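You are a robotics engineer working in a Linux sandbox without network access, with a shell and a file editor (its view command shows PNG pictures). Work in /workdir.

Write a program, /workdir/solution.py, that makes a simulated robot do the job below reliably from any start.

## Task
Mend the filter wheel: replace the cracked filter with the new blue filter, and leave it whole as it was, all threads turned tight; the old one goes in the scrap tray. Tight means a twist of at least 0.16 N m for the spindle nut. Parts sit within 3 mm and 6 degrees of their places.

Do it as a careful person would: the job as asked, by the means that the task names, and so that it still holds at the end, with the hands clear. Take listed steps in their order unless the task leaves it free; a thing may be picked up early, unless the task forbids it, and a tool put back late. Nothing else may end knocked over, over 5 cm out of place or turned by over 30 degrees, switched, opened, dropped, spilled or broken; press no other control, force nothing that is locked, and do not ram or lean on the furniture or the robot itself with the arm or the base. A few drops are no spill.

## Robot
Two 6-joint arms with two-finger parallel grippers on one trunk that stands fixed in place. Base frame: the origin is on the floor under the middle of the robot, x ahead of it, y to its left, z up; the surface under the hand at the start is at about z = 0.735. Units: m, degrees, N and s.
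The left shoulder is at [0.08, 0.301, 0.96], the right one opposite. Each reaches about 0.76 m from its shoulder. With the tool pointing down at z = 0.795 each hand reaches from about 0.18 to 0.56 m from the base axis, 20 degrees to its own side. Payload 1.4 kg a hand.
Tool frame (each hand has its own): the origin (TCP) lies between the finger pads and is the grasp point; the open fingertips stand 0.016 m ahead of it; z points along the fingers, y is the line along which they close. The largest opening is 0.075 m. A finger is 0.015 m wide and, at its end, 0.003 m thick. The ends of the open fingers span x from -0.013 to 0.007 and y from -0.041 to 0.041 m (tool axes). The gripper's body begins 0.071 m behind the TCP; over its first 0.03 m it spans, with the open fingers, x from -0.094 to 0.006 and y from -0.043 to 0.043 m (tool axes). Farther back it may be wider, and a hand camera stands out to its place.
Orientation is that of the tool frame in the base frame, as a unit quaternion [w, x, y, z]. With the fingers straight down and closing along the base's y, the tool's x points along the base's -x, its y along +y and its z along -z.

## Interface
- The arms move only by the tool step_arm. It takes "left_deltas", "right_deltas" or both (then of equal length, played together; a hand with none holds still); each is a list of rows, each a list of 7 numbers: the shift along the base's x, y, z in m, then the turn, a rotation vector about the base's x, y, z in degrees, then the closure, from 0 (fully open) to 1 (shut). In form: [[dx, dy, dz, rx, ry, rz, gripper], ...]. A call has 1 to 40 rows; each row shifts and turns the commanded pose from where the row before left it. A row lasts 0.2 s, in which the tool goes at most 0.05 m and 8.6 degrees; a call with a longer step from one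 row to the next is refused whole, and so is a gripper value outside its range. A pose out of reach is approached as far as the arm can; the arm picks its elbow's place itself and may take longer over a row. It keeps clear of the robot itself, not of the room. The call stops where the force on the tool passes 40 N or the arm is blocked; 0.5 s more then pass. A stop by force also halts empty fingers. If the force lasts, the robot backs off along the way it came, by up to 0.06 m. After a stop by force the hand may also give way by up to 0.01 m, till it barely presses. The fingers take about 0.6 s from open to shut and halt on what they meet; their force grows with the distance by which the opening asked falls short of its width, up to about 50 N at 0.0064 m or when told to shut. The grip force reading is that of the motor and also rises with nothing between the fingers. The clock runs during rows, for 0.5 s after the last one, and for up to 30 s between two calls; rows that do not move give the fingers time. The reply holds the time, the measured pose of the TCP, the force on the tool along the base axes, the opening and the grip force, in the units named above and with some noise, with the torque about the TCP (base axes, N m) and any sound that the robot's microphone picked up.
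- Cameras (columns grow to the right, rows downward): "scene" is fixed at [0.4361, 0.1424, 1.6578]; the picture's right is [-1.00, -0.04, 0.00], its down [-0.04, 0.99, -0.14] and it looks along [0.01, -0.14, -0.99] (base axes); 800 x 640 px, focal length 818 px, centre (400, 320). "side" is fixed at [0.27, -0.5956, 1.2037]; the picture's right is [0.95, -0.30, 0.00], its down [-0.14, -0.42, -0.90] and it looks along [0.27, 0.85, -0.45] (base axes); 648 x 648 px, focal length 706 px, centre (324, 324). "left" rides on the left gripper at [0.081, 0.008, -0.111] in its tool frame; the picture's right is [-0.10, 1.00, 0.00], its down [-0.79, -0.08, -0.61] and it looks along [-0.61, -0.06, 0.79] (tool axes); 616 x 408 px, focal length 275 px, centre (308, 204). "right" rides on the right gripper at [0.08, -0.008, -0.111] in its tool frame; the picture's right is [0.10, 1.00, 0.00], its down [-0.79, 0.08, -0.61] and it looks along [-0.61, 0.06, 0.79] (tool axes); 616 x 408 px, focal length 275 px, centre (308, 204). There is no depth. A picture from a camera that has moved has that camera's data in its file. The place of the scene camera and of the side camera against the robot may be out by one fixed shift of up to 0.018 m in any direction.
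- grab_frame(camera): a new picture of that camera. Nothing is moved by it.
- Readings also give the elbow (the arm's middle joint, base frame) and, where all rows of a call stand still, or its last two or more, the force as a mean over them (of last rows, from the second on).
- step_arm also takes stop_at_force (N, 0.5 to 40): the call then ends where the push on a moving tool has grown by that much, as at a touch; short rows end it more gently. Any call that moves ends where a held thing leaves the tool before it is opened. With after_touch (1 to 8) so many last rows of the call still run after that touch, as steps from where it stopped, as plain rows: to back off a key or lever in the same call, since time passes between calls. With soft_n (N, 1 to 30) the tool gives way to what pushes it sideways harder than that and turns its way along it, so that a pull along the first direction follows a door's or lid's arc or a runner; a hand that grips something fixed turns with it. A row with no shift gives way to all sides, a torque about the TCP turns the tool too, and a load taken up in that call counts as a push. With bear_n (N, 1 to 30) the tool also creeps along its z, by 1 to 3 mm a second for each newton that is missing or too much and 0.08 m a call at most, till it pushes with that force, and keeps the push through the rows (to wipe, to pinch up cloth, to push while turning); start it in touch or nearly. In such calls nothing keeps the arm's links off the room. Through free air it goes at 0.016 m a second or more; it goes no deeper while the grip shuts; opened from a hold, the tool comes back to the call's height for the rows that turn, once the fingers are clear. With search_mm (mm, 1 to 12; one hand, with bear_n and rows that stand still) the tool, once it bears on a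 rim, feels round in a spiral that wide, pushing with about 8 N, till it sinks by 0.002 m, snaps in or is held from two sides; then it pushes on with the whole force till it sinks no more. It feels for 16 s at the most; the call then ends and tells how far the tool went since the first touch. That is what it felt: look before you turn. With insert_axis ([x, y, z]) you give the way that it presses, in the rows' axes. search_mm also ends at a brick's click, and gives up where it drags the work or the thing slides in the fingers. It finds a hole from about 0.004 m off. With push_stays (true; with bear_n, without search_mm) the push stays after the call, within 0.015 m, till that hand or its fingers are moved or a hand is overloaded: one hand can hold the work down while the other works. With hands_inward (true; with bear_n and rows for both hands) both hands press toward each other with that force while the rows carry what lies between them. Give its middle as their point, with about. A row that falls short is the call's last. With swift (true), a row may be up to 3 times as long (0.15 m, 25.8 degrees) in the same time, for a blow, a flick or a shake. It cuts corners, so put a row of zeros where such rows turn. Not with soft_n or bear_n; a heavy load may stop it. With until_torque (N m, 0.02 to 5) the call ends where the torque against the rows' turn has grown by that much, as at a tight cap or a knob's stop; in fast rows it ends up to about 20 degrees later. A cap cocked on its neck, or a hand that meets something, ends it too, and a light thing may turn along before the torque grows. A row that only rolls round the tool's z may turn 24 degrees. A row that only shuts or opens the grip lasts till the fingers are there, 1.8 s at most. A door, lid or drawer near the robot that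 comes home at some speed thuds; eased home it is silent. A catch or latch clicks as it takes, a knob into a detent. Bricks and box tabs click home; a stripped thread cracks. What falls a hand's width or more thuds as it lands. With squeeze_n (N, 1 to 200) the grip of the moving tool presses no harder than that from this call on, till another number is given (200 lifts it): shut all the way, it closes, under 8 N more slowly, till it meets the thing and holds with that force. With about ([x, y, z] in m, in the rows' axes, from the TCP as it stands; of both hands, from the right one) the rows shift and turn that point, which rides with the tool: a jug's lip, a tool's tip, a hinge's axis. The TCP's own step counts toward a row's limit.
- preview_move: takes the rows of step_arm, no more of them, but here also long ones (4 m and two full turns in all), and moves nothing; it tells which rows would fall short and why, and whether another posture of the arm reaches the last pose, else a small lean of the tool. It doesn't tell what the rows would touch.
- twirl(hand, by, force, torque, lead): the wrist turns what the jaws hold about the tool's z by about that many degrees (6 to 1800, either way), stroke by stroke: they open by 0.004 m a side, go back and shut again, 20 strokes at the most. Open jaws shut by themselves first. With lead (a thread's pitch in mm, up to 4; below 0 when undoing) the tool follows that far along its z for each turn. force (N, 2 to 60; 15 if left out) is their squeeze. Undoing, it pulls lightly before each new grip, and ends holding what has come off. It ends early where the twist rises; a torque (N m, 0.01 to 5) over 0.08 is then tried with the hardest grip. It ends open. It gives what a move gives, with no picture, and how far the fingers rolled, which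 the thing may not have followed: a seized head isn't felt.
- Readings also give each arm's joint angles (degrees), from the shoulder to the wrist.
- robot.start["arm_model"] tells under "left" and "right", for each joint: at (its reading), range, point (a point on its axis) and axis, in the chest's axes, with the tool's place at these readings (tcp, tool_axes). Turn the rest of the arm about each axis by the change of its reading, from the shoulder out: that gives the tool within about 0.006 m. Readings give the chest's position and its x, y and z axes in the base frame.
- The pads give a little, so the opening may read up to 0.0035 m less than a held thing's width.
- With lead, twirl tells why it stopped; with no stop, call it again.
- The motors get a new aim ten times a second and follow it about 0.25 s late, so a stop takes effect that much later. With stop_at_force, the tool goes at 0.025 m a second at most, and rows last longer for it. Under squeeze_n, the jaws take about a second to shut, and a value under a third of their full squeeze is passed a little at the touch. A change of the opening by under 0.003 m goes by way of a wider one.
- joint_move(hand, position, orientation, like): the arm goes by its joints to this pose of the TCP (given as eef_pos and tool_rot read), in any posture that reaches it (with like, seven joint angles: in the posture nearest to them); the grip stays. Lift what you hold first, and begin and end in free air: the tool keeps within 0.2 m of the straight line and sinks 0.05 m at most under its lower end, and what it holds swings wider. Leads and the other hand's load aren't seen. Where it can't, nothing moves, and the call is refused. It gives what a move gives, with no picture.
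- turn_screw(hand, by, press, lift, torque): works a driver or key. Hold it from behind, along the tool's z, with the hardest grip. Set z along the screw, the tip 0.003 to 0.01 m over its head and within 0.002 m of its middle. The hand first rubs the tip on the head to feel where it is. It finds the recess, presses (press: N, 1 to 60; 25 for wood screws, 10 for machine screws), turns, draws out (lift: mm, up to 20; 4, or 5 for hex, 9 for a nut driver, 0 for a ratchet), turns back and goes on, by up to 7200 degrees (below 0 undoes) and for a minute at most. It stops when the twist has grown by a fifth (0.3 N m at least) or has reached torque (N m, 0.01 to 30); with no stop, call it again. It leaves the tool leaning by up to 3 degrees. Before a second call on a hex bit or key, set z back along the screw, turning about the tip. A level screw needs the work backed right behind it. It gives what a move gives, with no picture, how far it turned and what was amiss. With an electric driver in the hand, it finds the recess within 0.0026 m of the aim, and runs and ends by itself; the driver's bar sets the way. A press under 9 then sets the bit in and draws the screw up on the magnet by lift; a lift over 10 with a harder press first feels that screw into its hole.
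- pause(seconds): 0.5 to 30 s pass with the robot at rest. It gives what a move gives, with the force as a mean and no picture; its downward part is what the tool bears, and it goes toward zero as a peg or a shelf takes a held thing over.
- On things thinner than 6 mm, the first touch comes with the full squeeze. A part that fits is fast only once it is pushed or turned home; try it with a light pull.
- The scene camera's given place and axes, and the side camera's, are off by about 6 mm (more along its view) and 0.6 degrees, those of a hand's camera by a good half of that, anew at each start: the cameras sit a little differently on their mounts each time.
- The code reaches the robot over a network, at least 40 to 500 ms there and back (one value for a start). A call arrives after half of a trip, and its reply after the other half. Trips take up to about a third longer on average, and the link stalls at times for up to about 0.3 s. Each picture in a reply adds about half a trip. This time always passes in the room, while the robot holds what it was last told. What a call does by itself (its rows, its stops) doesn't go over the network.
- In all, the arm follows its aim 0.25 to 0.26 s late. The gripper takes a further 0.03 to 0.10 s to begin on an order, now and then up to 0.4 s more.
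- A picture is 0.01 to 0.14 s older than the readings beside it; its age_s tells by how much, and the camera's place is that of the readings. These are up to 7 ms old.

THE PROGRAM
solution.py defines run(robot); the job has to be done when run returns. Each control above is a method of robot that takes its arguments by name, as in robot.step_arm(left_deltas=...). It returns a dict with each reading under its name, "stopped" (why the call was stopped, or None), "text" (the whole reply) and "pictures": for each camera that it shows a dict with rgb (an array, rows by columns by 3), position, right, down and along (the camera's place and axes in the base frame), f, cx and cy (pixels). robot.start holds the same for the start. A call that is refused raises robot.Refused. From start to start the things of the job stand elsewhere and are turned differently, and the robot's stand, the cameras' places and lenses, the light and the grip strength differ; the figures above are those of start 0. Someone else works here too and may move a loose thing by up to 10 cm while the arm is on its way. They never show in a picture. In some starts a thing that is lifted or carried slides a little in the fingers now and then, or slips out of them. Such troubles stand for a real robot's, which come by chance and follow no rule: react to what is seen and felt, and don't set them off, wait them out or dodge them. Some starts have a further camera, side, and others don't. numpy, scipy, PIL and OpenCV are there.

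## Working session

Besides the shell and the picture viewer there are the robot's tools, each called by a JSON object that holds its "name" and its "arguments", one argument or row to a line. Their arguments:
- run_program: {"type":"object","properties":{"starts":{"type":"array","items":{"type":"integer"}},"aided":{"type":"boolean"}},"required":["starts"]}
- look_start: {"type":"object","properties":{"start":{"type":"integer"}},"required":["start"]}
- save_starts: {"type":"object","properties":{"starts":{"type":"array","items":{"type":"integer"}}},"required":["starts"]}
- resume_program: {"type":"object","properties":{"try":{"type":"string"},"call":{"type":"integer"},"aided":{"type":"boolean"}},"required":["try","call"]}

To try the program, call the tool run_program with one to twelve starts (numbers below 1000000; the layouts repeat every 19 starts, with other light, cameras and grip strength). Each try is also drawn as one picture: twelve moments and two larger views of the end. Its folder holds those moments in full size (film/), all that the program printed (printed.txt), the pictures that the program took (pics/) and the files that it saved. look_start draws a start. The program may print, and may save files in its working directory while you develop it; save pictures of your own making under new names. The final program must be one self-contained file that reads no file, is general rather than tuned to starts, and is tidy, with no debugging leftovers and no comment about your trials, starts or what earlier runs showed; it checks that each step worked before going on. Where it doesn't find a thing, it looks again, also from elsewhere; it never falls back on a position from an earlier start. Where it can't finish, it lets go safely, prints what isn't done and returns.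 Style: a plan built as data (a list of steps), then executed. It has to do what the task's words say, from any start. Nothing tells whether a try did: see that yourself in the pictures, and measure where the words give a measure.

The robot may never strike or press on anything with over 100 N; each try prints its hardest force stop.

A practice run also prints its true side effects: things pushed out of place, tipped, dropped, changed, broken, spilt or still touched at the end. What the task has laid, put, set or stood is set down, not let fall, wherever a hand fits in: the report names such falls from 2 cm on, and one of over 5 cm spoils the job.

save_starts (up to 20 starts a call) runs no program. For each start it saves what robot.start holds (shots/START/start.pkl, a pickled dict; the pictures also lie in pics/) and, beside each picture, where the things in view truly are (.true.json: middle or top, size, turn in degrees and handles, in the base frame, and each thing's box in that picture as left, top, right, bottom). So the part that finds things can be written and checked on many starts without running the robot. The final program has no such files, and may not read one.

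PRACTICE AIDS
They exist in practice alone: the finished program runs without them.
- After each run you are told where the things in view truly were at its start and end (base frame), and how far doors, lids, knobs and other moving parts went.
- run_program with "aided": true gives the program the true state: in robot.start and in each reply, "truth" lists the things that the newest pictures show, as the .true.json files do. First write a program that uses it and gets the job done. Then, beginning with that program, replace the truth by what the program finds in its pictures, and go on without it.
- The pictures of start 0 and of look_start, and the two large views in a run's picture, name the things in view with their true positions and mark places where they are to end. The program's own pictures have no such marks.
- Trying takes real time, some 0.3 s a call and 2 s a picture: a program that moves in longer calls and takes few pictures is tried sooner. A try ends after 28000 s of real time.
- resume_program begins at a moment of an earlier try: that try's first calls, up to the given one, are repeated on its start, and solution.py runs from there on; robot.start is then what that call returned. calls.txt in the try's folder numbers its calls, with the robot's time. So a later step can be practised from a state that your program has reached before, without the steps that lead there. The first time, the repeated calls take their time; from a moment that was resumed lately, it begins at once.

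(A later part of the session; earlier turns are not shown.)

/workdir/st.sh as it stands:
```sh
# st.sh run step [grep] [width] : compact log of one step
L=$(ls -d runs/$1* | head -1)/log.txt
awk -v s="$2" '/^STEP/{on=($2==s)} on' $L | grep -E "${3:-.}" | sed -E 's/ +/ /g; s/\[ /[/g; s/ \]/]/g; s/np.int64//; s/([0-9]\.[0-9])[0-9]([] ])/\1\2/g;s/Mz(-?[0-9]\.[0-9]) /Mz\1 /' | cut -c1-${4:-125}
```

View /workdir/v/a.png

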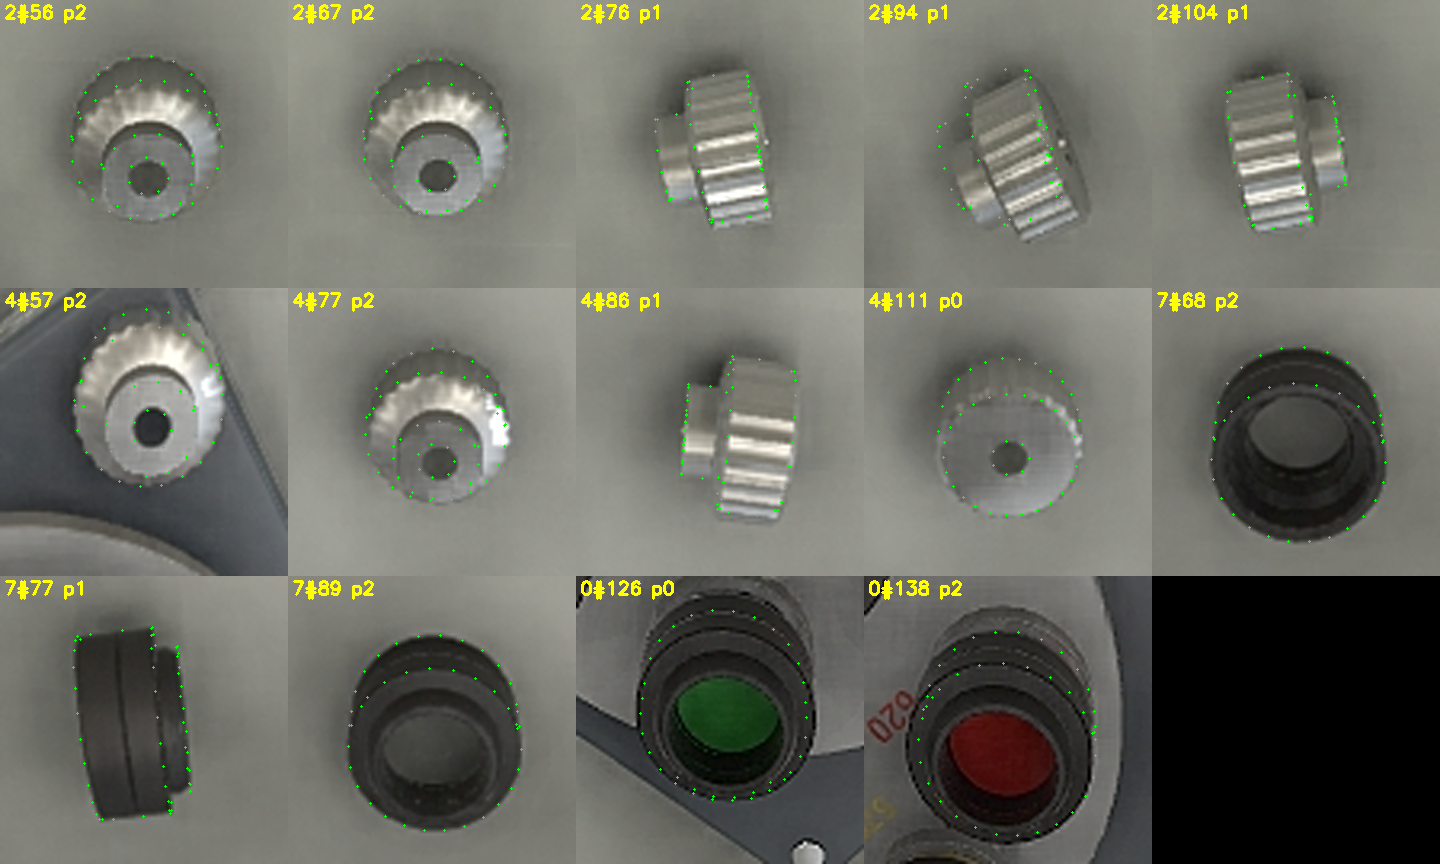

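```bash
cd /workdir; grep -n "identify wheel" runs/034_start10/log.txt runs/034_start62/log.txt | cut -c1-170; sh st.sh 034_start3 6 "tray|PRINT|look#.*set_down|identify c|choose" 150 | tail -32
```

```text
runs/034_start10/log.txt:426:       identify wheel cover at[455.84 119.5  735.  ] span0.02: False False heading0 4.0s
runs/034_start10/log.txt:459:       identify wheel cover at[421.76 129.53 735.  ] span0.02: False False heading0 8.4s
runs/034_start10/log.txt:489:       identify wheel cover at[546.78 129.85 775.  ] span0.05: False False heading0 18.1s
runs/034_start10/log.txt:518:       identify wheel cover at[586.21 206.28 775.  ] span0.05: False False heading0 19.0s
runs/034_start10/log.txt:551:       identify wheel cover at[509.78 245.71 775.  ] span0.05: 0 [ 15.36 -53.59  -8.34] heading3 14.9s
runs/034_start62/log.txt:791:       identify wheel cover at[624.5   62.33 735.  ] span0.02: 0 [ 25.87 -21.36   0.15] heading54 3.4s
PRINT DROP cracked filter at [421.5 67.3 88.5] rel [-111.3 -137.1 88.5]
PRINT scrap cracked filter: the cracked filter slipped out of the fingers
 identify cracked filter at[525.9 144. 775.] span0.05: False False heading0 0.1s
 identify cracked filter at[593.2 197.5 775.] span0.05: False False heading0 0.1s
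 identify cracked filter at[539.7 264.8 775.] span0.05: False False heading0 0.2s
 identify cracked filter at[472.4 211.3 775.] span0.05: False False heading0 0.3s
 identify cracked filter at[574.7 -139.5 735.] span0.05: False False heading0 0.2s
 identify cracked filter at[448.7 -204.0 735.] span0.02: False False heading0 2.9s
 identify cracked filter at[400. 52.6 735.] span0.02: 0 [4.3 -10.5 -9.5] heading-0 2.8s
PRINT rescue ends cracked filter False [404.3 42.0 -9.5] None []
 choose cracked filter [0.4 0.0]->[0.5 -0.1]: (np.float64(4.328206666149772), ('right', (30), 22)) 1.8s
 467 look#116 right set_down
 468 look#117 right set_down
 scrap tray NOT FOUND [0.43, 0.43, 0.43, 0.37, 0.19, 0.31, 0.17, 0.7]
 469 look#118 right set_down
 scrap tray NOT FOUND [0.45, 0.45, 0.43, 0.35, 0.35, 0.36, 0.29, 0.1]
PRINT scrap cracked filter: the scrap tray is not where it was
 472 look#119 right set_down
 scrap tray share0.7 n94 tries2 d[1.5 -0.3 -3.7] turn[-1.4 -0.9 0.0]
 choose cracked filter [0.3 -0.0]->[0.5 -0.1]: (np.float64(4.6839749413377385), ('right', (30), 25)) 2.0s
 512 look#128 right set_down
 513 look#129 right set_down
 scrap tray NOT FOUND [0.43, 0.43, 0.44, 0.46, 0.46, 0.47, 0.16, 0.1]
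 514 look#130 right set_down
 scrap tray NOT FOUND [0.43, 0.43, 0.43, 0.46, 0.47, 0.46, 0.16, 0.1]
PRINT scrap cracked filter: the scrap tray is not where it was
 517 look#131 right set_down
 scrap tray share0.8 n99 tries1 d[1.2 0.2 -3.8] turn[-1.4 -0.9 0.0]
 choose cracked filter [0.3 -0.0]->[0.5 -0.1]: (np.float64(4.719076311255381), ('right', (20), 25)) 1.2s
 558 look#140 right set_down
 559 look#141 right set_down
 scrap tray share0.9 n79 tries19 d[-6.2 -7.5 -9.6] turn[-0.7 0.7 0.6]
```

```bash
cd /workdir && wc -l src/*.py && cat src/h_job.py
```

```text
   99 src/a_geom.py
  345 src/b_vision.py
   88 src/c_kin.py
   65 src/d_shapes.py
  122 src/dev.py
  210 src/e_things.py
   13 src/exp.py
  149 src/f_arm.py
  235 src/g_scene.py
  664 src/h_job.py
 1990 total


# ---------------------------------------------------------------- handling

LEANS = (10, 13, 16, 19, 22, 25, 29, 33, 37, 41, 45, 48, 51)
STEEPEST_AT_SEAT = 25
YAWS = np.arange(-80, 81, 10)
HOVER = 0.055
LAY_BY, HANDOVER, TURNING_SPOT = (0.36, 0.36), (0.38, -0.02), (0.34, 0.28)
TURNING_LEANS = (-40, 50)
RAKING_GRIP, RAKING_LEAN, RAKING_REACH = 48, 68, 0.76
SWEEPS = (0.07, 0.095, 0.12, 0.135)
LOOKOUTS = [("left", (0.38, 0.08, 1.0), -35, 27), ("left", (0.33, 0.26, 1.0), -10, 24),
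            ("left", (0.27, 0.32, 0.98), 10, 0), ("left", (0.29, 0.08, 0.98), -45, 0),
            ("left", (0.46, 0.2, 1.0), -15, 30), ("left", (0.36, 0.44, 1.0), 15, 22),
            ("right", (0.4, -0.2, 0.98), 15, 27), ("right", (0.3, -0.2, 0.98), 15, 5)]
NUDGES = MM * np.array([(0, 0), (0, 0), (1.3, 0), (-1.3, 0)])
SEATED = 2.9 * MM


def height_over(part, berth):
    return part.place[2, 3] - berth.place[2, 3]


def reluctance(part):
    """The cost of turning a part on its way; one that is not round had best keep its heading."""
    return 3 if part.period else 0.5


class Handler:
    """Finding, picking and placing with either arm."""

    def __init__(self, robot):
        self.scene = Scene()
        self.arms = {side: Arm(robot, side) for side in ("left", "right")}
        self.cameras = [FixedCamera(robot, name) for name in ("scene", "side")
                        if name in robot.start["pictures"]]
        self.tried = []

    # ---- getting about

    def travel(self, arm, goal):
        """Up, across and down to a pose, no higher than it takes to pass over everything."""
        start, points = arm.place, hand_points(arm.opening)
        if arm.load:
            points = np.vstack([points, carry(arm.load.at.local, rim(arm.load.radius, 0, spacing=4)[0])])
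        obstacles = self.scene.obstacles(arm.load) if not self.scene.module.lost else ()
        count = 2 + int(max(apart(start, goal) / 0.015, angle_between(start, goal) / 10))
        low = min(start[2, 3], goal[2, 3])
        for height in np.arange(low, low + 0.2, 0.01):
            ends = [arm.within_reach(raised(end, height - end[2, 3])) if height > end[2, 3] + 0.002 else end
                    for end in (start, goal)]
            if all(gaps(carry(tool, points), drums).min(initial=1) > 0.012
                   for tool in between(*ends, count) for drums in obstacles):
                break
        if ends[0] is not start:
            arm.move(ends[0], 0.02)
            if arm.place[2, 3] < height - 0.008:
                raise Mishap(f"the {arm.side} hand does not get high enough to pass")
        arm.move(ends[1])
        if ends[1] is not goal:
            arm.move(goal, 0.015)

    def go_home(self, *arms):
        for arm in arms or self.arms.values():
            if norm(arm.place[:3, 3] - arm.home[:3, 3]) > 0.04:
                self.travel(arm, arm.home)

    def engage(self, side, study=True):
        """The arm of this side, ready for work, with the other one out of its way."""
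        arm = self.arms[side]
        self.go_home(*(other for other in self.arms.values() if other is not arm))
        for yaw in (0, 25, -25):
            if arm.mount is None:
                arm.move(arm.home @ spun(yaw))
                arm.find_camera()
        if arm.mount is None:
            raise Mishap(f"the {side} camera does not show the fingers clearly")
        if study and not arm.aligned and not self.scene.module.lost:
            self.study_module(arm)
        return arm

    def vantages(self, arm, spot, height, asides):
        """Poses from which the hand's camera looks down on a spot: one for each side that allows it."""
        points, drums = hand_points(FULL_OPENING), np.vstack(self.scene.obstacles())
        for aside in asides:
            yaw = heading(spot - ARM_FOOT[arm.side]) + aside
            for up, lean in product(height + np.arange(3) * 0.03, (*range(12, 46, 4), 6, 0)):
                lens = spot + turn(UP * yaw) @ ((0.03 - up) * np.tan(np.radians(lean + 21)), 0, up)
                tool = pose(tool_turn(yaw, lean), lens) @ shift(*-LENS)
                if (arm.slack(tool) > 8 and abs(yaw) < 90 and trunk_gap(tool) > 0
                        and gaps(carry(tool, points), drums).min(initial=1) > 0.015):
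                    yield tool
                    break

    def study_module(self, arm):
        """Look at the module from several sides, which calibrates the arm."""
        views = []
        for tool in self.vantages(arm, self.scene.module.place[:3, 3], 0.27, (0, 35, -35, 15, -15)):
            self.travel(arm, tool)
            view = self.scene.observe(arm)
            if view.sure:
                self.scene.map_table(view)
                views.append(view)
            if len(views) == 3:
                break
        if len(views) < 2:
            raise Mishap(f"the {arm.side} camera does not find the module")
        return views

    def pictures(self):
        """Pictures of the table, from one place after another."""
        self.go_home()
        for camera in self.cameras:
            yield self.scene.observe(camera)
        for side, at, yaw, lean in LOOKOUTS:
            arm = self.engage(side)
            arm.jaws(FULL_OPENING)
            self.travel(arm, pose(tool_turn(yaw, lean), at))
            yield self.scene.observe(arm)

    def find(self, *things):
        """Look around until none of these things is lost."""
        for thing in things:
            if thing.fallen:
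                self.rescue(thing)
        pictures = self.pictures()
        while missing := [thing for thing in things if thing.lost]:
            view = next(pictures, None)
            if view is None:
                missing[0].fallen = bool(missing[0].grip)
                raise Mishap(f"the {missing[0].name} is nowhere to be seen")
            if not self.scene.module.lost:
                self.scene.map_table(view)
                for thing in missing:
                    if thing.lost:
                        self.scene.locate(view, thing)

    def check(self, arm, thing, just_seen=False):
        """Look at a thing from where the hand is, and bring its place up to date."""
        locate = self.scene.keep_sight if just_seen else self.scene.locate
        for _ in range(2):
            if locate(self.scene.observe(arm), thing):
                return
        thing.lost = True
        raise Mishap(f"the {thing.name} is not where it was")

    # ---- choosing

    def spots(self, part, wish):
        """Free places on the table that the left hand reaches with ease, the handiest first."""
        reach = norm(BENCH[:, :2] - ARM_FOOT["left"][:2], axis=1)
        spare = self.scene.room(part) - part.radius * MM
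        cost = norm(BENCH[:, :2] - wish, axis=1) + 5 * np.maximum(0.05 - spare, 0)
        cost[(spare < 0.025) | (reach < 0.24) | (reach > 0.47) | (BENCH[:, 0] < 0.3)] = np.inf
        while np.isfinite(cost.min()):
            spot = BENCH[cost.argmin()]
            yield Berth(None, pose(part.place[:3, :3] if tilt_of(part.place) < 1 else None, spot))
            cost[norm(BENCH - spot, axis=1) < 0.04] = np.inf

    def choose(self, part, source, berth):
        """The cost and the (side, yaw, lean) of the best grip that takes a part from a place to a berth."""
        obstacles, best, least = self.scene.obstacles(part), None, np.inf
        ends = [(end.place, end.base is self.scene.module) for end in (source, berth)]
        seated = any(on_module for _, on_module in ends)
        turning = reluctance(part) * (YAWS[:, None] != YAWS)
        for side, arm in self.arms.items():
            for lean in LEANS:
                basic = lean / 8 + (1.5 if side == "right" else 0)
                if basic > least or seated and (lean > STEEPEST_AT_SEAT or side == "right"):
                    break
                take, give = ([awkwardness(arm, grasp(part, place, yaw, lean), part, obstacles,
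                                           HOVER + on_module * part.lead_in * MM) for yaw in YAWS]
                              for place, on_module in ends)
                take += np.array([self.tried.count((part, side, yaw, lean)) for yaw in YAWS])
                cost = basic + np.add.outer(take, give) + turning
                if cost.min() < least:
                    least, best = cost.min(), (side, YAWS[cost.min(1).argmin()], lean)
        return least, best

    def best_turn(self, arm, part, berths):
        """Of these berths the one that suits the hand, turned as little against the part as it can be."""
        obstacles, held, options = self.scene.obstacles(part), inv(part.at.local), []
        for berth in berths:
            step = part.period if part.period and berth.keyed else 10
            change = heading(part.place[:3, 0]) - heading(berth.place[:3, 0])
            first = step * np.round(change / step) if part.period else change
            for more in np.arange(0, 360, step):
                option = Berth(berth.base, berth.local @ spun(first + more))
                cost = awkwardness(arm, option.place @ held, part, obstacles, 0.03)
                options.append((cost + reluctance(part) * (more > 0), option))
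        cost, best = min(options, key=lambda pair: pair[0], default=(np.inf, None))
        if cost > TOLERABLE * (10 if best and best.base is None else 1):
            raise Mishap(f"the {part.name} cannot be put there as it is held")
        return best

    # ---- picking

    def close_in(self, arm, part, yaw, lean):
        """Bring the open fingers round a part, steering by the hand's camera."""
        arm.jaws(part.grip.opening * MM)
        self.travel(arm, arm.within_reach(raised(grasp(part, part.place, yaw, lean), HOVER)))
        for height, leeway in ((0.03, 0.025), (0.018, 0.009), (0.007, 0.006), (0, 0.005)):
            expected = part.place
            self.check(arm, part, just_seen=height < 0.01)
            if apart(part.place, expected) > leeway:
                raise Mishap(f"the {part.name} has moved")
            arm.move(raised(grasp(part, part.place, yaw, lean), height), 0.008 if height > 0.01 else 0.004)
        for leeway in (1.3, 1.7, 2.2, 2.8, 3.5):
            self.check(arm, part, just_seen=True)
            goal = grasp(part, part.place, yaw, lean)
            error = norm(goal[:3, 3] - arm.place[:3, 3]) / MM
            if error < leeway:
                return
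            if error > 8:
                break
            arm.move(between(arm.place, goal, 3)[1], 0.004)
        raise Mishap(f"the fingers do not get round the {part.name}")

    def shut_on(self, arm, part, squeeze=None):
        arm.jaws(0, squeeze_n=squeeze or part.grip.squeeze)
        if abs(arm.opening / MM - part.grip.width) > 3:
            arm.jaws(part.grip.opening * MM)
            raise Mishap(f"the fingers did not close on the {part.name}")

    def take_hold(self, arm, part):
        """Note how the part sits in the shut fingers."""
        view = self.scene.observe(arm)
        fit = track(view, part.shape, part.place, JUST_GRIPPED, self.scene.screens(part), yaw=yaw_of(arm.place))
        part.put_at(fit.place if fit.share > 0.4 else part.place, arm)
        arm.load = part

    def pick(self, part, side, yaw, lean):
        arm = self.engage(side)
        guided = part.lead_in * MM if part.base is self.scene.module else 0
        self.tried.append((part, side, yaw, lean))
        self.close_in(arm, part, yaw, lean)
        self.shut_on(arm, part)
        self.take_hold(arm, part)
        arm.follow([arm.place] + between(arm.place, raised(arm.place, guided + 0.02), 5 + int(guided / 0.004)))
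        return arm

    def mind_grip(self, arm, part, view, may_have_slid=True):
        """Bring a held part's place in the fingers up to date; tells whether the picture shows it."""
        def merit(trial):
            moved = norm(trial.place[:3, 3] - part.place[:3, 3]) / SLID[3]
            return trial.share - 0.015 * (moved ** 2 + (angle_between(trial.place, part.place) / SLID[1]) ** 2)

        screens, yaw = self.scene.screens(part), yaw_of(arm.place)
        fit = track(view, part.shape, part.place, STEADY, screens, (3, 2, 2), yaw=yaw)
        if fit.share < 0.75 and may_have_slid:
            starts = [arm.place @ pose(turn((0, pitch, 0))) @ part.at.local for pitch in (0, -6, 6, -12, 12)]
            spins = range(-15, 16, 3) if part.period else (0,)
            slid = max((track(view, part.shape, part.place, SLID, screens, (4, 3, 2, 2), place, yaw)
                        for start in starts for place in comb(view, part.shape, start, 8 * MM, spins, screens)[:1]),
                       key=merit, default=fit)
            fit = slid if merit(slid) > fit.share + 0.12 else fit
        if fit.share > 0.45:
            part.put_at(fit.place, arm)
        return fit.share > 0.45

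    # ---- placing

    def over(self, part, berth, height):
        """The tool pose that has the held part this high over a berth."""
        return raised(berth.place, height) @ inv(part.at.local)

    def let_go(self, arm, part, berth):
        arm.load = None
        arm.jaws(part.grip.opening * MM)
        part.put_at(berth.place, berth.base)
        arm.move(raised(arm.place, 0.035), 0.007)

    def set_down(self, arm, part, berths):
        """Stand the held part on the table or in the tray."""
        berth = self.best_turn(arm, part, berths)
        self.travel(arm, self.over(part, berth, 0.045))
        self.mind_grip(arm, part, self.scene.observe(arm))
        if berth.base is self.scene.tray:
            expected = berth.place
            self.check(arm, berth.base)
            if apart(berth.place, expected) > 0.02:
                raise Mishap("the scrap tray has moved")
            berth = Berth(berth.base, inv(berth.base.place) @ pose(expected[:3, :3], berth.place[:3, 3]))
        arm.move(self.over(part, berth, 0.028), 0.008)
        for _ in range(5):
            before = height_over(part, berth)
            if arm.feel(-0.02 - before, 2.3 * MM, 4.5 * MM if 4 * MM < before < 0.024 else 2.2 * MM):
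                raise Mishap(f"the {part.name} met nothing to stand on")
            if height_over(part, berth) < 2 * MM or height_over(part, berth) > before - 1.5 * MM and before < 0.024:
                break
        if height_over(part, berth) > 0.012:
            self.scene.bare &= norm(BENCH - berth.place[:3, 3], axis=1) > 0.03
            raise Mishap(f"something is in the way under the {part.name}")
        self.let_go(arm, part, berth)

    def line_up(self, arm, part, berth, level, nudge):
        """Steer the held part by the hand's camera to a level over its seat."""
        aside, misses = pose(at=turn(UP * yaw_of(arm.place)) @ (*nudge, 0)), 0
        for _ in range(7):
            view = self.scene.observe(arm)
< truncated lines 314-358 >
... + 20 + min(self.choose(part, spot, berth)[0] for berth in berths), spot, grip

    def bring(self, part, berths):
        """Take a part to one of these berths: by the first route that is clear, else by the least tight."""
        if not berths:
            raise Mishap(f"there is no room for the {part.name}")
        if isinstance(part.base, Arm):
            return self.transfer(part, berths, None)
        for _ in range(4):
            least, stop, grip = TOLERABLE, None, None
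            for route in self.routes(part, berths):
                least, stop, grip = min((least, stop, grip), route, key=lambda option: option[0])
                if least < CLASH:
                    break
            if stop is None:
                self.rake(part)
                continue
            self.transfer(part, [stop], grip)
            if any(stop is berth for berth in berths):
                return
        raise Mishap(f"no grip takes the {part.name} to its place")

    # ---- parts out of reach

    def sweeps(self, arm, cover, part):
        """Ways to sweep a part nearer with the cover held on edge: the hand's path, and where the part ends."""
        edge = carry(cover.at.local, rim(cover.radius, 4, spacing=4)[0])
        points, obstacles = np.vstack([hand_points(arm.opening), edge]), self.scene.obstacles(part)
        out = unit((part.place[:3, 3] - ARM_FOOT[arm.side]) * (1, 1, 0))
        for roll in (90, -90):
            hand = pose(tool_turn(heading(out), RAKING_LEAN)) @ spun(roll)
            way = unit((hand @ cover.at.local)[:3, 2] * (1, 1, 0))
            along, aside = unit(out - way * (out @ way)), unit(way - out * (out @ way))
            blade = min(carry(hand, edge), key=lambda point: point[2])
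            beside = part.place[:3, 3] - blade - way * part.radius * MM - 0.022 * aside + 4 * MM * UP
            starts = [pose(at=beside - along * short * MM) @ hand for short in range(25)]
            for start, length in product([tool for tool in starts if arm.slack(tool) > 5][:1], SWEEPS):
                path = between(start, pose(at=0.03 * aside) @ start, 8)
                path = [start] + path + between(path[-1], pose(at=length * way) @ path[-1], 24)
                if all(gaps(carry(tool, points), drums).min(initial=1) > least
                       for tool in path[::4] for drums, least in zip(obstacles, (0.008, -0.002))):
                    yield path, Berth(None, pose(at=length * way) @ part.place)

    def rake(self, part):
        """Draw a part that no grip reaches towards the left arm, with the wheel cover."""
        cover, arm = self.scene.things["wheel cover"], self.arms["left"]
        if part is cover or part.base or cover.base or apart(part.place, pose(at=ARM_FOOT["left"])) > RAKING_REACH:
            raise Mishap(f"the {part.name} is out of reach")
        self.find(cover)
        obstacles, rest = self.scene.obstacles(cover), cover.at
        yaw = min(YAWS, key=lambda yaw: awkwardness(arm, grasp(cover, rest.place, yaw, RAKING_GRIP), cover,
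                                                    obstacles, HOVER))
        self.pick(cover, "left", yaw, RAKING_GRIP)
        path, end = min(self.sweeps(arm, cover, part), default=(None, None),
                        key=lambda sweep: self.choose(part, sweep[1], sweep[1])[0])
        if path is None:
            raise Mishap(f"there is no room to rake the {part.name} in")
        self.travel(arm, raised(path[0], 0.03))
        arm.move(raised(path[0], 0.014), 0.004)
        if arm.feel(-0.03, limit=3 * MM):
            raise Mishap("the wheel cover met no table")
        arm.follow([raised(path[0], -4 * MM)] + path + path[-2:-7:-1])
        part.put_at(end.place)
        self.set_down(arm, cover, [rest])
        part.lost = True
        self.find(part)

    # ---- fallen parts

    def suspects(self, part):
        """Spots, with a span, where a fallen part may be: new marks on the table, the module, the tray."""
        scene = self.scene
        for index, view in enumerate(self.pictures(), 1):
            if scene.locate_seated(view, part) if part.at else False:
                return
            yield from ((spot, 0.02) for spot in likely_spots(view, part, 8) if scene.is_new(spot, part))
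            if index == len(self.cameras):
                quarters = carry(scene.module.place, [(0.043 * x, 0.043 * y, 0.04) for x, y in CORNERS])
                yield from ((spot, 0.05) for spot in (*quarters, scene.tray.place[:3, 3]))

    def examine(self, part, spot, span=0.01):
        """Look for a fallen part about a spot, closely and from two sides; tells whether it is there."""
        for side, arm in self.arms.items():
            tools, views = list(islice(self.vantages(arm, spot, 0.16, (30, -30, 0, 55, -55)), 2)), []
            for tool in tools if len(tools) == 2 else ():
                self.engage(side).jaws(FULL_OPENING)
                self.travel(arm, tool)
                views.append(self.scene.observe(arm))
            if views:
                return self.scene.identify(views, part, spot, span)
        return False

    def track_down(self, part):
        part.rest_in(part.postures[0])
        visited = []
        for spot, span in self.suspects(part):
            if all(norm(spot - old) > 0.02 for old in visited) and self.examine(part, spot, span):
                break
            visited.append(spot)
        if part.lost:
            raise Mishap(f"the fallen {part.name} is nowhere to be seen")

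    def turning_place(self, part):
        """A berth and a yaw at which the left hand can lean both ways; where the part rests, if that will do."""
        arm, obstacles = self.arms["left"], self.scene.obstacles(part)
        options = [(part.at, yaw) for yaw in YAWS if part.place[2, 3] < TABLE + 0.008 and part.base is None]
        options += [(Berth(None, pose(turn(UP * yaw), spot.place[:3, 3]), keyed=True), yaw)
                    for spot in islice(self.spots(part, TURNING_SPOT), 12) for yaw in YAWS]
        costs = [8 * (berth is not part.at) + sum(
            awkwardness(arm, grasp(part, berth.place, yaw, lean), part, obstacles, HOVER) for lean in TURNING_LEANS)
            for berth, yaw in options]
        if min(costs, default=np.inf) > CLASH:
            raise Mishap(f"there is no room to turn the {part.name} over")
        return options[np.argmin(costs)]

    def tip_over(self, part, yaw, posture):
        """Give a tumbled part a quarter turn, gripped with the hand leaning one way, and set down leaning the other."""
        if not part.lying:
            part.put_at(pose(turn(UP * yaw), part.place[:3, 3]))
        berth = Berth(None, levelled(part.place, TABLE), keyed=True)
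        top_away = abs(wrap(heading(part.place[:3, 0]) - yaw)) < 90
        arm = self.pick(part, "left", yaw, min(TURNING_LEANS) if top_away else max(TURNING_LEANS))
        part.put_at(part.place @ part.posture.rest @ inv(posture.rest), arm)
        part.rest_in(posture)
        self.set_down(arm, part, [berth])

    def rescue(self, part):
        """Find a fallen part and stand it upright on the table, unless it has dropped onto its seat."""
        for _ in range(7):
            if part.lost:
                self.track_down(part)
            if part.base is self.scene.module or part.upright and part.place[2, 3] < TABLE + 0.008:
                part.fallen = False
                return
            if part.upright:
                self.bring(part, list(islice(self.spots(part, LAY_BY), 3)))
                continue
            berth, yaw = self.turning_place(part)
            if berth is part.at:
                self.tip_over(part, yaw, part.postures[part.postures.index(part.posture) - 1])
            else:
                self.bring(part, [berth])
            self.examine(part, part.place[:3, 3])
        raise Mishap(f"the {part.name} does not come to stand upright")


# ---------------------------------------------------------------- the job

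STROKES = ((120, 16), (90, 25), (60, 51))      # degrees, and the steepest lean for them
NUT_SQUEEZE = 35
SNUG_TWIST, TIGHT_TWIST, AMPLE_TWIST = 0.14, 0.25, 0.31      # N m as read, with the wrist's friction
ATTEMPTS = 8


class Job(Handler):

    def survey(self, *things):
        scene = self.scene
        self.find(scene.module)
        strength = [[] for _ in SLOTS]
        for view in self.study_module(self.engage("left", study=False)) if scene.slot is None else ():
            glasses = np.c_[SLOTS, np.full(len(SLOTS), 55)] * MM
            covered = hidden(glasses, carry(inv(scene.module.place), view.eye), [drum(29, 60, 108)])
            for slot in np.flatnonzero(~covered):
                strength[slot].append(glass_colour(view, carry(scene.module.place, glasses[slot])))
        if scene.slot is None:
            strength = [max((value for value in seen if value is not None), default=1) for seen in strength]
            if min(strength) > 0.25:
                raise Mishap("no filter looks cracked")
            scene.assume_whole(int(np.argmin(strength)))
        self.find(*things)

    def stance(self, arm, nut):
        """The middle yaw, the lean and the length of the strokes that the hand can make."""
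        for stroke, steepest in STROKES:
            yaw = np.clip(heading(nut.place[:3, 3] - ARM_FOOT[arm.side]), stroke / 2 - 76, 76 - stroke / 2)
            for lean in LEANS[:LEANS.index(steepest) + 1]:
                if all(arm.slack(raised(grasp(nut, nut.place, yaw + aside, lean), height)) > 8
                       for aside in (-stroke / 2, 0, stroke / 2) for height in (0, 0.03)):
                    return yaw, lean, stroke
        raise Mishap("the nut is out of reach")

    def strokes(self, arm, nut, way):
        """Grip the nut anew for one stroke after another, and yield the stroke's angle;
        `way` is +1 to undo, -1 to do up."""
        yaw, lean, stroke = self.stance(arm, nut)
        yaw -= way * stroke / 2
        self.close_in(arm, nut, yaw, lean)
        for _ in range(int(1.7 * 360 * THREAD / PITCH / stroke)):
            self.shut_on(arm, nut, NUT_SQUEEZE)
            yield way * stroke
            arm.jaws(nut.grip.opening * MM)
            arm.circle(nut.place, yaw - yaw_of(arm.place))
            for _ in range(3):
                self.check(arm, nut)
                goal = grasp(nut, nut.place, yaw, lean)
                error = norm(goal[:3, 3] - arm.place[:3, 3])
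                arm.move(goal, 0.004)
                if error < 2 * MM:
                    break

    def unscrew(self, nut):
        self.find(nut)
        if nut.base is not self.scene.module:
            return
        arm = self.engage("left")
        for stroke in self.strokes(arm, nut, 1):
            arm.circle(nut.place, stroke, PITCH)
            if height_over(nut, self.scene.seat_of(nut)) > -2 * MM:
                foot, start = nut.place, arm.place
                if arm.feel(0.010, limit=3 * MM):
                    nut.put_at(raised(foot, arm.place[2, 3] - start[2, 3]), arm)
                    arm.load = nut
                    return arm.move(raised(arm.place, 0.02), 0.005)
        raise Mishap("the nut does not come off")

    def set_aside(self, part):
        self.find(part)
        if part.base is not None:
            self.bring(part, list(islice(self.spots(part, LAY_BY), 3)))

    def scrap(self, part):
        tray = self.scene.tray
        self.find(tray, part)
        if part.base is not tray:
            self.bring(part, [Berth(tray, shift(z=0.004))])
        if part.base is not tray:
            raise Mishap(f"the {part.name} is not in the tray")

    def fit(self, part):
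        self.find(part)
        seat = self.scene.seat_of(part)
        if part.base is not seat.base or height_over(part, seat) > SEATED:
            self.bring(part, [seat])
        if height_over(part, seat) > SEATED:
            raise Mishap(f"the {part.name} stands proud of its seat")

    def wring(self, arm, nut):
        """Turn the nut on in small steps with the hardest grip; tells whether it got tight."""
        arm.jaws(0, squeeze_n=60)
        twists, held = [], 0
        while held < AMPLE_TWIST and len(twists) < 16:
            arm.circle(nut.place, -2.5)
            twists.append(arm.twist)
            held = max(held, sum(twists[-3:]) / 3)
        return held > TIGHT_TWIST

    def tighten(self, nut):
        self.fit(nut)
        arm, snug = self.engage("left"), False
        for stroke in self.strokes(arm, nut, -1):
            low = height_over(nut, self.scene.seat_of(nut)) < 1.3 * MM - THREAD
            if not (snug and low):
                arm.follow([arm.place, raised(arm.place, -1 * MM)])
                arm.circle(nut.place, stroke, PITCH, 4 if low else 7.5, until_torque=SNUG_TWIST)
                snug = bool(arm.stopped) or arm.twist > SNUG_TWIST
            elif snug := self.wring(arm, nut):
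                arm.jaws(nut.grip.opening * MM)
                return arm.move(raised(arm.place, 0.04), 0.008)
        raise Mishap("the nut does not get tight")

    def withdraw(self):
        self.go_home()

    def recover(self):
        """After a mishap: hands up, and whatever they hold onto the table."""
        for arm in self.arms.values():
            if arm.place[2, 3] < TABLE + 0.15:
                if not arm.load:
                    arm.jaws(max(arm.opening + 0.008, 0.034))
                arm.move(raised(arm.place, min(0.07, TABLE + 0.16 - arm.place[2, 3])), 0.005)
            if arm.load:
                self.bring(arm.load, list(islice(self.spots(arm.load, HANDOVER), 4)))

    def perform(self, action, *names):
        """Carry out one step of the plan, with further attempts; tells whether it worked."""
        self.tried.clear()
        for attempt in range(ATTEMPTS):
            try:
                if attempt:
                    self.recover()
                action(self, *(self.scene.things[name] for name in names))
                return True
            except Mishap as mishap:
                print(f"{describe(action, *names)}: {mishap}")
        return False


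PLAN = [
    (Job.survey, "scrap tray", "new filter"),
    (Job.unscrew, "spindle nut"),
    (Job.set_aside, "spindle nut"),
    (Job.set_aside, "belt pulley"),
    (Job.set_aside, "wheel cover"),
    (Job.set_aside, "baffle ring"),
    (Job.scrap, "cracked filter"),
    (Job.fit, "new filter"),
    (Job.fit, "baffle ring"),
    (Job.fit, "wheel cover"),
    (Job.fit, "belt pulley"),
    (Job.fit, "spindle nut"),
    (Job.tighten, "spindle nut"),
    (Job.withdraw,),
]


def describe(action, *names):
    return f"{action.__name__.replace('_', ' ')} {', '.join(names)}".strip()


def run(robot):
    job = Job(robot)
    for index, step in enumerate(PLAN):
        if not job.perform(*step):
            job.perform(Job.recover)
            job.perform(Job.withdraw)
            print("Not done:", "; ".join(describe(*left) for left in PLAN[index:]))
            return
    print("Done.")
```

```bash
cd /workdir && cat src/g_scene.py
```

```text
# ---------------------------------------------------------------- what is where

# How far a fit may stray from its guess: three turns (degrees), three shifts (m).
ANY_WAY = (4, 4, 4, 20 * MM, 20 * MM, 20 * MM)
EXPECTED = (0.4, 0.4, 0.4, 3 * MM, 3 * MM, 1.5 * MM)
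ON_TABLE = (0.5, 0.5, 5, 10 * MM, 10 * MM, 1 * MM)
FALLEN = (3, 3, 8, 6 * MM, 6 * MM, 3 * MM)
ON_AXIS = (0.7, 0.7, 2, 0.4 * MM, 0.4 * MM, 2 * MM)
JUST_SEEN = (0.5, 0.5, 2, 2 * MM, 2 * MM, 1.5 * MM)
JUST_GRIPPED = (0.3, 0.4, 2, 1.5 * MM, 1.5 * MM, 1 * MM)
STEADY = (0.2, 0.2, 0.5, 0.4 * MM, 0.4 * MM, 0.3 * MM)
SLID = (0.3, 3, 2, 3 * MM, 0.7 * MM, 3 * MM)

CLUTTER_HEIGHT = 0.045
CLASH, TOLERABLE = 100, 250


class Scene:
    """The things and the bare table, kept up to date from pictures. The module is the landmark
    by which every camera is set right."""

    def __init__(self):
        self.things = make_things()
        self.module, self.tray = self.things["module"], self.things["scrap tray"]
        self.bare = np.zeros(len(BENCH), bool)
        self.slot = None

    def seat_of(self, part):
        spot = SLOTS[self.slot] if part.seat < self.things["wheel cover"].seat else (0, 0)
        return Berth(self.module, shift(*np.multiply((*spot, part.seat), MM)), keyed=True)

    def assume_whole(self, slot):
        self.slot, self.module.body = slot, open_module(slot)
        for part in self.things.values():
            if part.grip and part.name != "new filter":
                part.put_at(self.seat_of(part).place, self.module)
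        nut = self.things["spindle nut"]
        nut.put_at(raised(nut.place, -THREAD), self.module)

    def others(self, thing):
        return [other for other in self.things.values() if other is not thing and not other.lost]

    def screens(self, thing):
        """What may hide a thing's edges."""
        return [(other.body, other.place) for other in self.others(thing)]

    def sight_module(self, view, aligned):
        """Fit the module. Where the camera is known well, its fixed parts alone count."""
        module, screens = self.module, self.screens(self.module)
        expected = aligned and not module.lost
        if expected and (fit := find_near(view, module.body, module.place, EXPECTED, screens)):
            return fit
        shut = self.slot is None or self.things["wheel cover"].base is module
        module.shape = SHUT_MODULE if shut else module.body
        fit = search(view, module, ANY_WAY, () if shut else screens)
        if fit is None:
            return None
        afar = expected and apart(fit.place, module.place) > 0.015
        if module.lost or afar and abs(fit.place[2, 3] - TABLE) < 0.007 and tilt_of(fit.place) < 1.5:
            module.put_at(levelled(fit.place, TABLE))
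        elif expected:
            fixed = None if afar else find_near(view, module.body, fit.place, ANY_WAY, screens)
            return fixed or (fit if fit.share > 0.8 else None)
        return fit

    def observe(self, camera):
        """A new picture. If the module shows in it, it sets the camera right (`view.sure`)."""
        view, fit = camera.look(), None
        if self.module.lost or camera.faces(view, self.module.place):
            fit = self.sight_module(view, camera.aligned)
        if fit:
            camera.align(view, fit, self.module.place)
        view.sure = fit is not None
        return view

    def map_table(self, view):
        self.bare |= view.coverage(view.table, BENCH, 2 * MM) > 0.9

    def locate(self, view, thing):
        """Bring a thing's place up to date; tells whether the picture shows it."""
        if not thing.lost:
            return (self.locate_seated if thing.base is self.module else self.locate_loose)(view, thing)
        return bool(thing.grip and thing.at) and self.locate_seated(view, thing) or self.locate_loose(view, thing)

    def keep_sight(self, view, part):
        """As `locate`, for a part that the same camera saw a moment ago from close by."""
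        if part.base is not self.module:
            fit = max((track(view, part.shape, part.place, JUST_SEEN, self.screens(part), (4, 3, 2, 2),
                             raised(part.place, height * MM)) for height in (0, -2.5, 2.5)), key=lambda fit: fit.share)
            if fit.share > 0.55:
                self.settle(part, fit.place)
                return True
        return self.locate(view, part)

    def locate_seated(self, view, part):
        guesses, seat = [part.place], self.seat_of(part).place
        if part.lost:
            upright = pose(levelled(part.place, 0)[:3, :3], seat[:3, 3])
            guesses = [raised(upright, height * MM) for height in (0, -4, 4, part.lead_in)]
        fits = [(track(view, part.shape, guess, ON_AXIS, self.screens(part)), guess) for guess in guesses]
        fit, guess = max(fits, key=lambda pair: pair[0].share)
        clear = fit.share > (0.65 if part.lost else 0.5)
        likely = fit.share > 0.3 and looks_like(view, part, fit.place)
        shows = clear and likely and view.sure if part.lost else clear or likely
        if shows and clear and view.sure:
            part.put_at(raised(guess, fit.place[2, 3] - guess[2, 3]), self.module)
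        return shows

    def locate_loose(self, view, thing):
        def unclaimed(fit):
            if thing.fallen and apart(fit.place, thing.place) < 0.015:
                return True
            return all(apart(fit.place, other.place) > 0.8 * other.radius * MM for other in self.others(thing)
                       if not isinstance(other.base, Arm) and self.tray not in (thing, other, thing.base)
                       or other is self.module)

        fit = search(view, thing, ON_TABLE, self.screens(thing), unclaimed)
        if fit:
            place, ray = fit.place, fit.place[:3, 3] - view.eye
            if thing is self.tray or norm(ray) > 0.25 and not thing.fallen:
                place = pose(at=ray * (TABLE - place[2, 3]) / ray[2]) @ place
            self.settle(thing, place)
        return fit is not None

    def settle(self, thing, place):
        binned = thing.grip and not self.tray.lost and in_tray(self.tray.place, place)
        thing.put_at(levelled(place, place[2, 3]), self.tray if binned else None)

    def ledges(self, part, spots):
        """These spots, each put on top of what is under it."""
        drums = self.obstacles(part)[0]
        under = norm(spots[:, None, :2] - drums[:, :2], axis=2) < drums[:, 2]
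        on_plate = (abs(carry(inv(self.module.place), spots)[:, :2]) < 0.08).all(1)
        return np.c_[spots[:, :2], np.maximum((under * drums[:, 3]).max(1), TABLE + 0.0205 * on_plate)]

    def is_new(self, spot, part):
        """Whether a spot was bare before, and no other thing has been put there."""
        return (self.bare[norm(BENCH - spot, axis=1) < 0.016].mean() > 0.4
                and all(norm(spot[:2] - other.place[:2, 3]) > other.radius * MM for other in self.others(part)))

    def identify(self, views, part, spot, span):
        """Tell a fallen part's posture and place from close pictures of a spot; False if it is not there."""
        line, screens = np.arange(-span, span + MM, 0.02), self.screens(part)
        feet = self.ledges(part, spot + np.stack(np.meshgrid(line, line, 0), -1).reshape(-1, 3))
        best, found = 0.5, None
        for posture, guess in (guess for view in views for guess in hunt(view, part, feet, 0.014, screens)):
            fits = [track(view, posture.shape, slide(view, posture.shape, guess, 7 * MM, screens)[1], FALLEN, screens)
                    for view in views]
            expected = not part.lost and posture is part.posture and (
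                not part.lying or angle_between(guess, part.place) < 45)
            merit = sum(fit.count for fit in fits) / (15 + sum(fit.count / max(fit.share, 0.01) for fit in fits))
            if merit + 0.08 * expected > best and all(
                    tint_share(view, part, fit.place[None, :3, 3])[0] > 0.25 for view, fit in zip(views, fits)):
                best, found = merit + 0.08 * expected, (posture, fits)
        part.lost = found is None
        if found:
            posture, fits = found
            part.rest_in(posture)
            self.settle(part, fits[-1].place)
            if part is self.things["new filter"] and not part.lying:
                faces = [carry(fit.place, UP * part.height * MM) for fit in fits]
                part.rest_in(part.postures[0 if any(map(grooved, views, faces)) else -1])
        return not part.lost

    def room(self, ignoring=None):
        """For each cell of the table, the distance to the nearest thing or unseen place."""
        bare = np.pad(self.bare.reshape(GRID.shape[1:]).astype(np.uint8), 1)
        room = CELL * cv2.distanceTransform(bare, cv2.DIST_L2, 5)[1:-1, 1:-1].ravel() + 0.015
        for thing in self.others(ignoring):
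            if not isinstance(thing.base, Arm):
                outer = (1.3 if thing.period == 180 else 1) * thing.radius * MM
                room = np.minimum(room, norm(BENCH[:, :2] - thing.place[:2, 3], axis=1) - outer)
        return room

    def obstacles(self, ignoring=None):
        """Drums (x, y, radius, top) of the known things, and of whatever else is on the table."""
        known, unknown = [], ~self.bare
        for thing in self.things.values():
            if thing.lost or isinstance(thing.base, Arm):
                continue
            unknown &= norm(BENCH[:, :2] - thing.place[:2, 3], axis=1) > 1.3 * thing.radius * MM + 0.025
            if thing is not ignoring:
                solids = thing.body.solids
                tops = carry(thing.place, solids[:, [0, 1, 4]])
                known.append(np.c_[tops[:, :2], solids[:, 2], tops[:, 2]])
        rest = BENCH[unknown]
        return np.vstack(known), np.c_[rest[:, :2], np.full(len(rest), 0.003), rest[:, 2] + CLUTTER_HEIGHT]


def in_tray(tray, place):
    return (abs((inv(tray) @ place)[:2, 3]) < (0.05, 0.037)).all()


def gaps(points, drums, within=0.03):
    """How near the points come to each of the drums that are close at all."""
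    points = points[points[:, 2] < drums[:, 3].max(initial=0) + within]
    if not len(points):
        return np.zeros(0)
    margin = drums[:, 2:3] + within
    drums = drums[((drums[:, :2] > points[:, :2].min(0) - margin)
                   & (drums[:, :2] < points[:, :2].max(0) + margin)).all(1)]
    level = norm(points[:, None, :2] - drums[:, :2], axis=2) - drums[:, 2]
    return np.maximum(level, points[:, None, 2] - drums[:, 3]).min(0)


def grasp(part, place, yaw, lean):
    """The tool pose that holds a part resting at `place`; one that lies is held across its axis."""
    if part.lying:
        yaw = yaw + wrap(heading(place[:3, 0]) - yaw, 180)
    rot = tool_turn(yaw, lean)
    if not part.upright:
        return pose(rot, place[:3, 3] + UP * part.posture.waist * MM - rot @ PAD)
    ahead = np.clip((lean - 28) / 5, -4, 2.5)
    tips = place[:3, 3] + turn(UP * yaw) @ (ahead * MM, 0, part.grip.tips * MM)
    return pose(rot, tips - rot @ (FINGER[2] * (1, 0, 1)))


def trunk_gap(tool):
    return carry(tool, [WRIST, LENS])[:, 0].min() - 0.185


def awkwardness(arm, tool, part, obstacles, headroom):
    """What speaks against working at this pose: little reach left, and things close by."""
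    slack = min(arm.slack(tool), arm.slack(raised(tool, headroom)) + 3)
    if slack < 0 or abs(yaw_of(tool)) > 90 + 10 * part.lying or trunk_gap(tool) < 0:
        return np.inf
    points = carry(tool, np.vstack([hand_points(gap * MM) for gap in (part.grip.opening, part.grip.width)]))
    known, unknown = (gaps(points, drums) for drums in obstacles)
    clash = max(5 - slack, -0.5 - known.min(initial=1) / MM)
    crowding = (np.clip(1 - np.sort(known)[:6] / 0.012, 0, 1) ** 2).sum()
    crowding += 4 * np.clip(1 - unknown.min(initial=1) / 0.012, 0, 1) + np.clip(1 - trunk_gap(tool) / 0.02, 0, 1)
    aside = abs(wrap(yaw_of(tool) - heading(tool[:3, 3] - ARM_FOOT[arm.side])))
    return (CLASH + 40 * clash if clash > 0 else 0) + 2 * crowding + max(0, 14 - slack) / 4 + (aside / 70) ** 2
```

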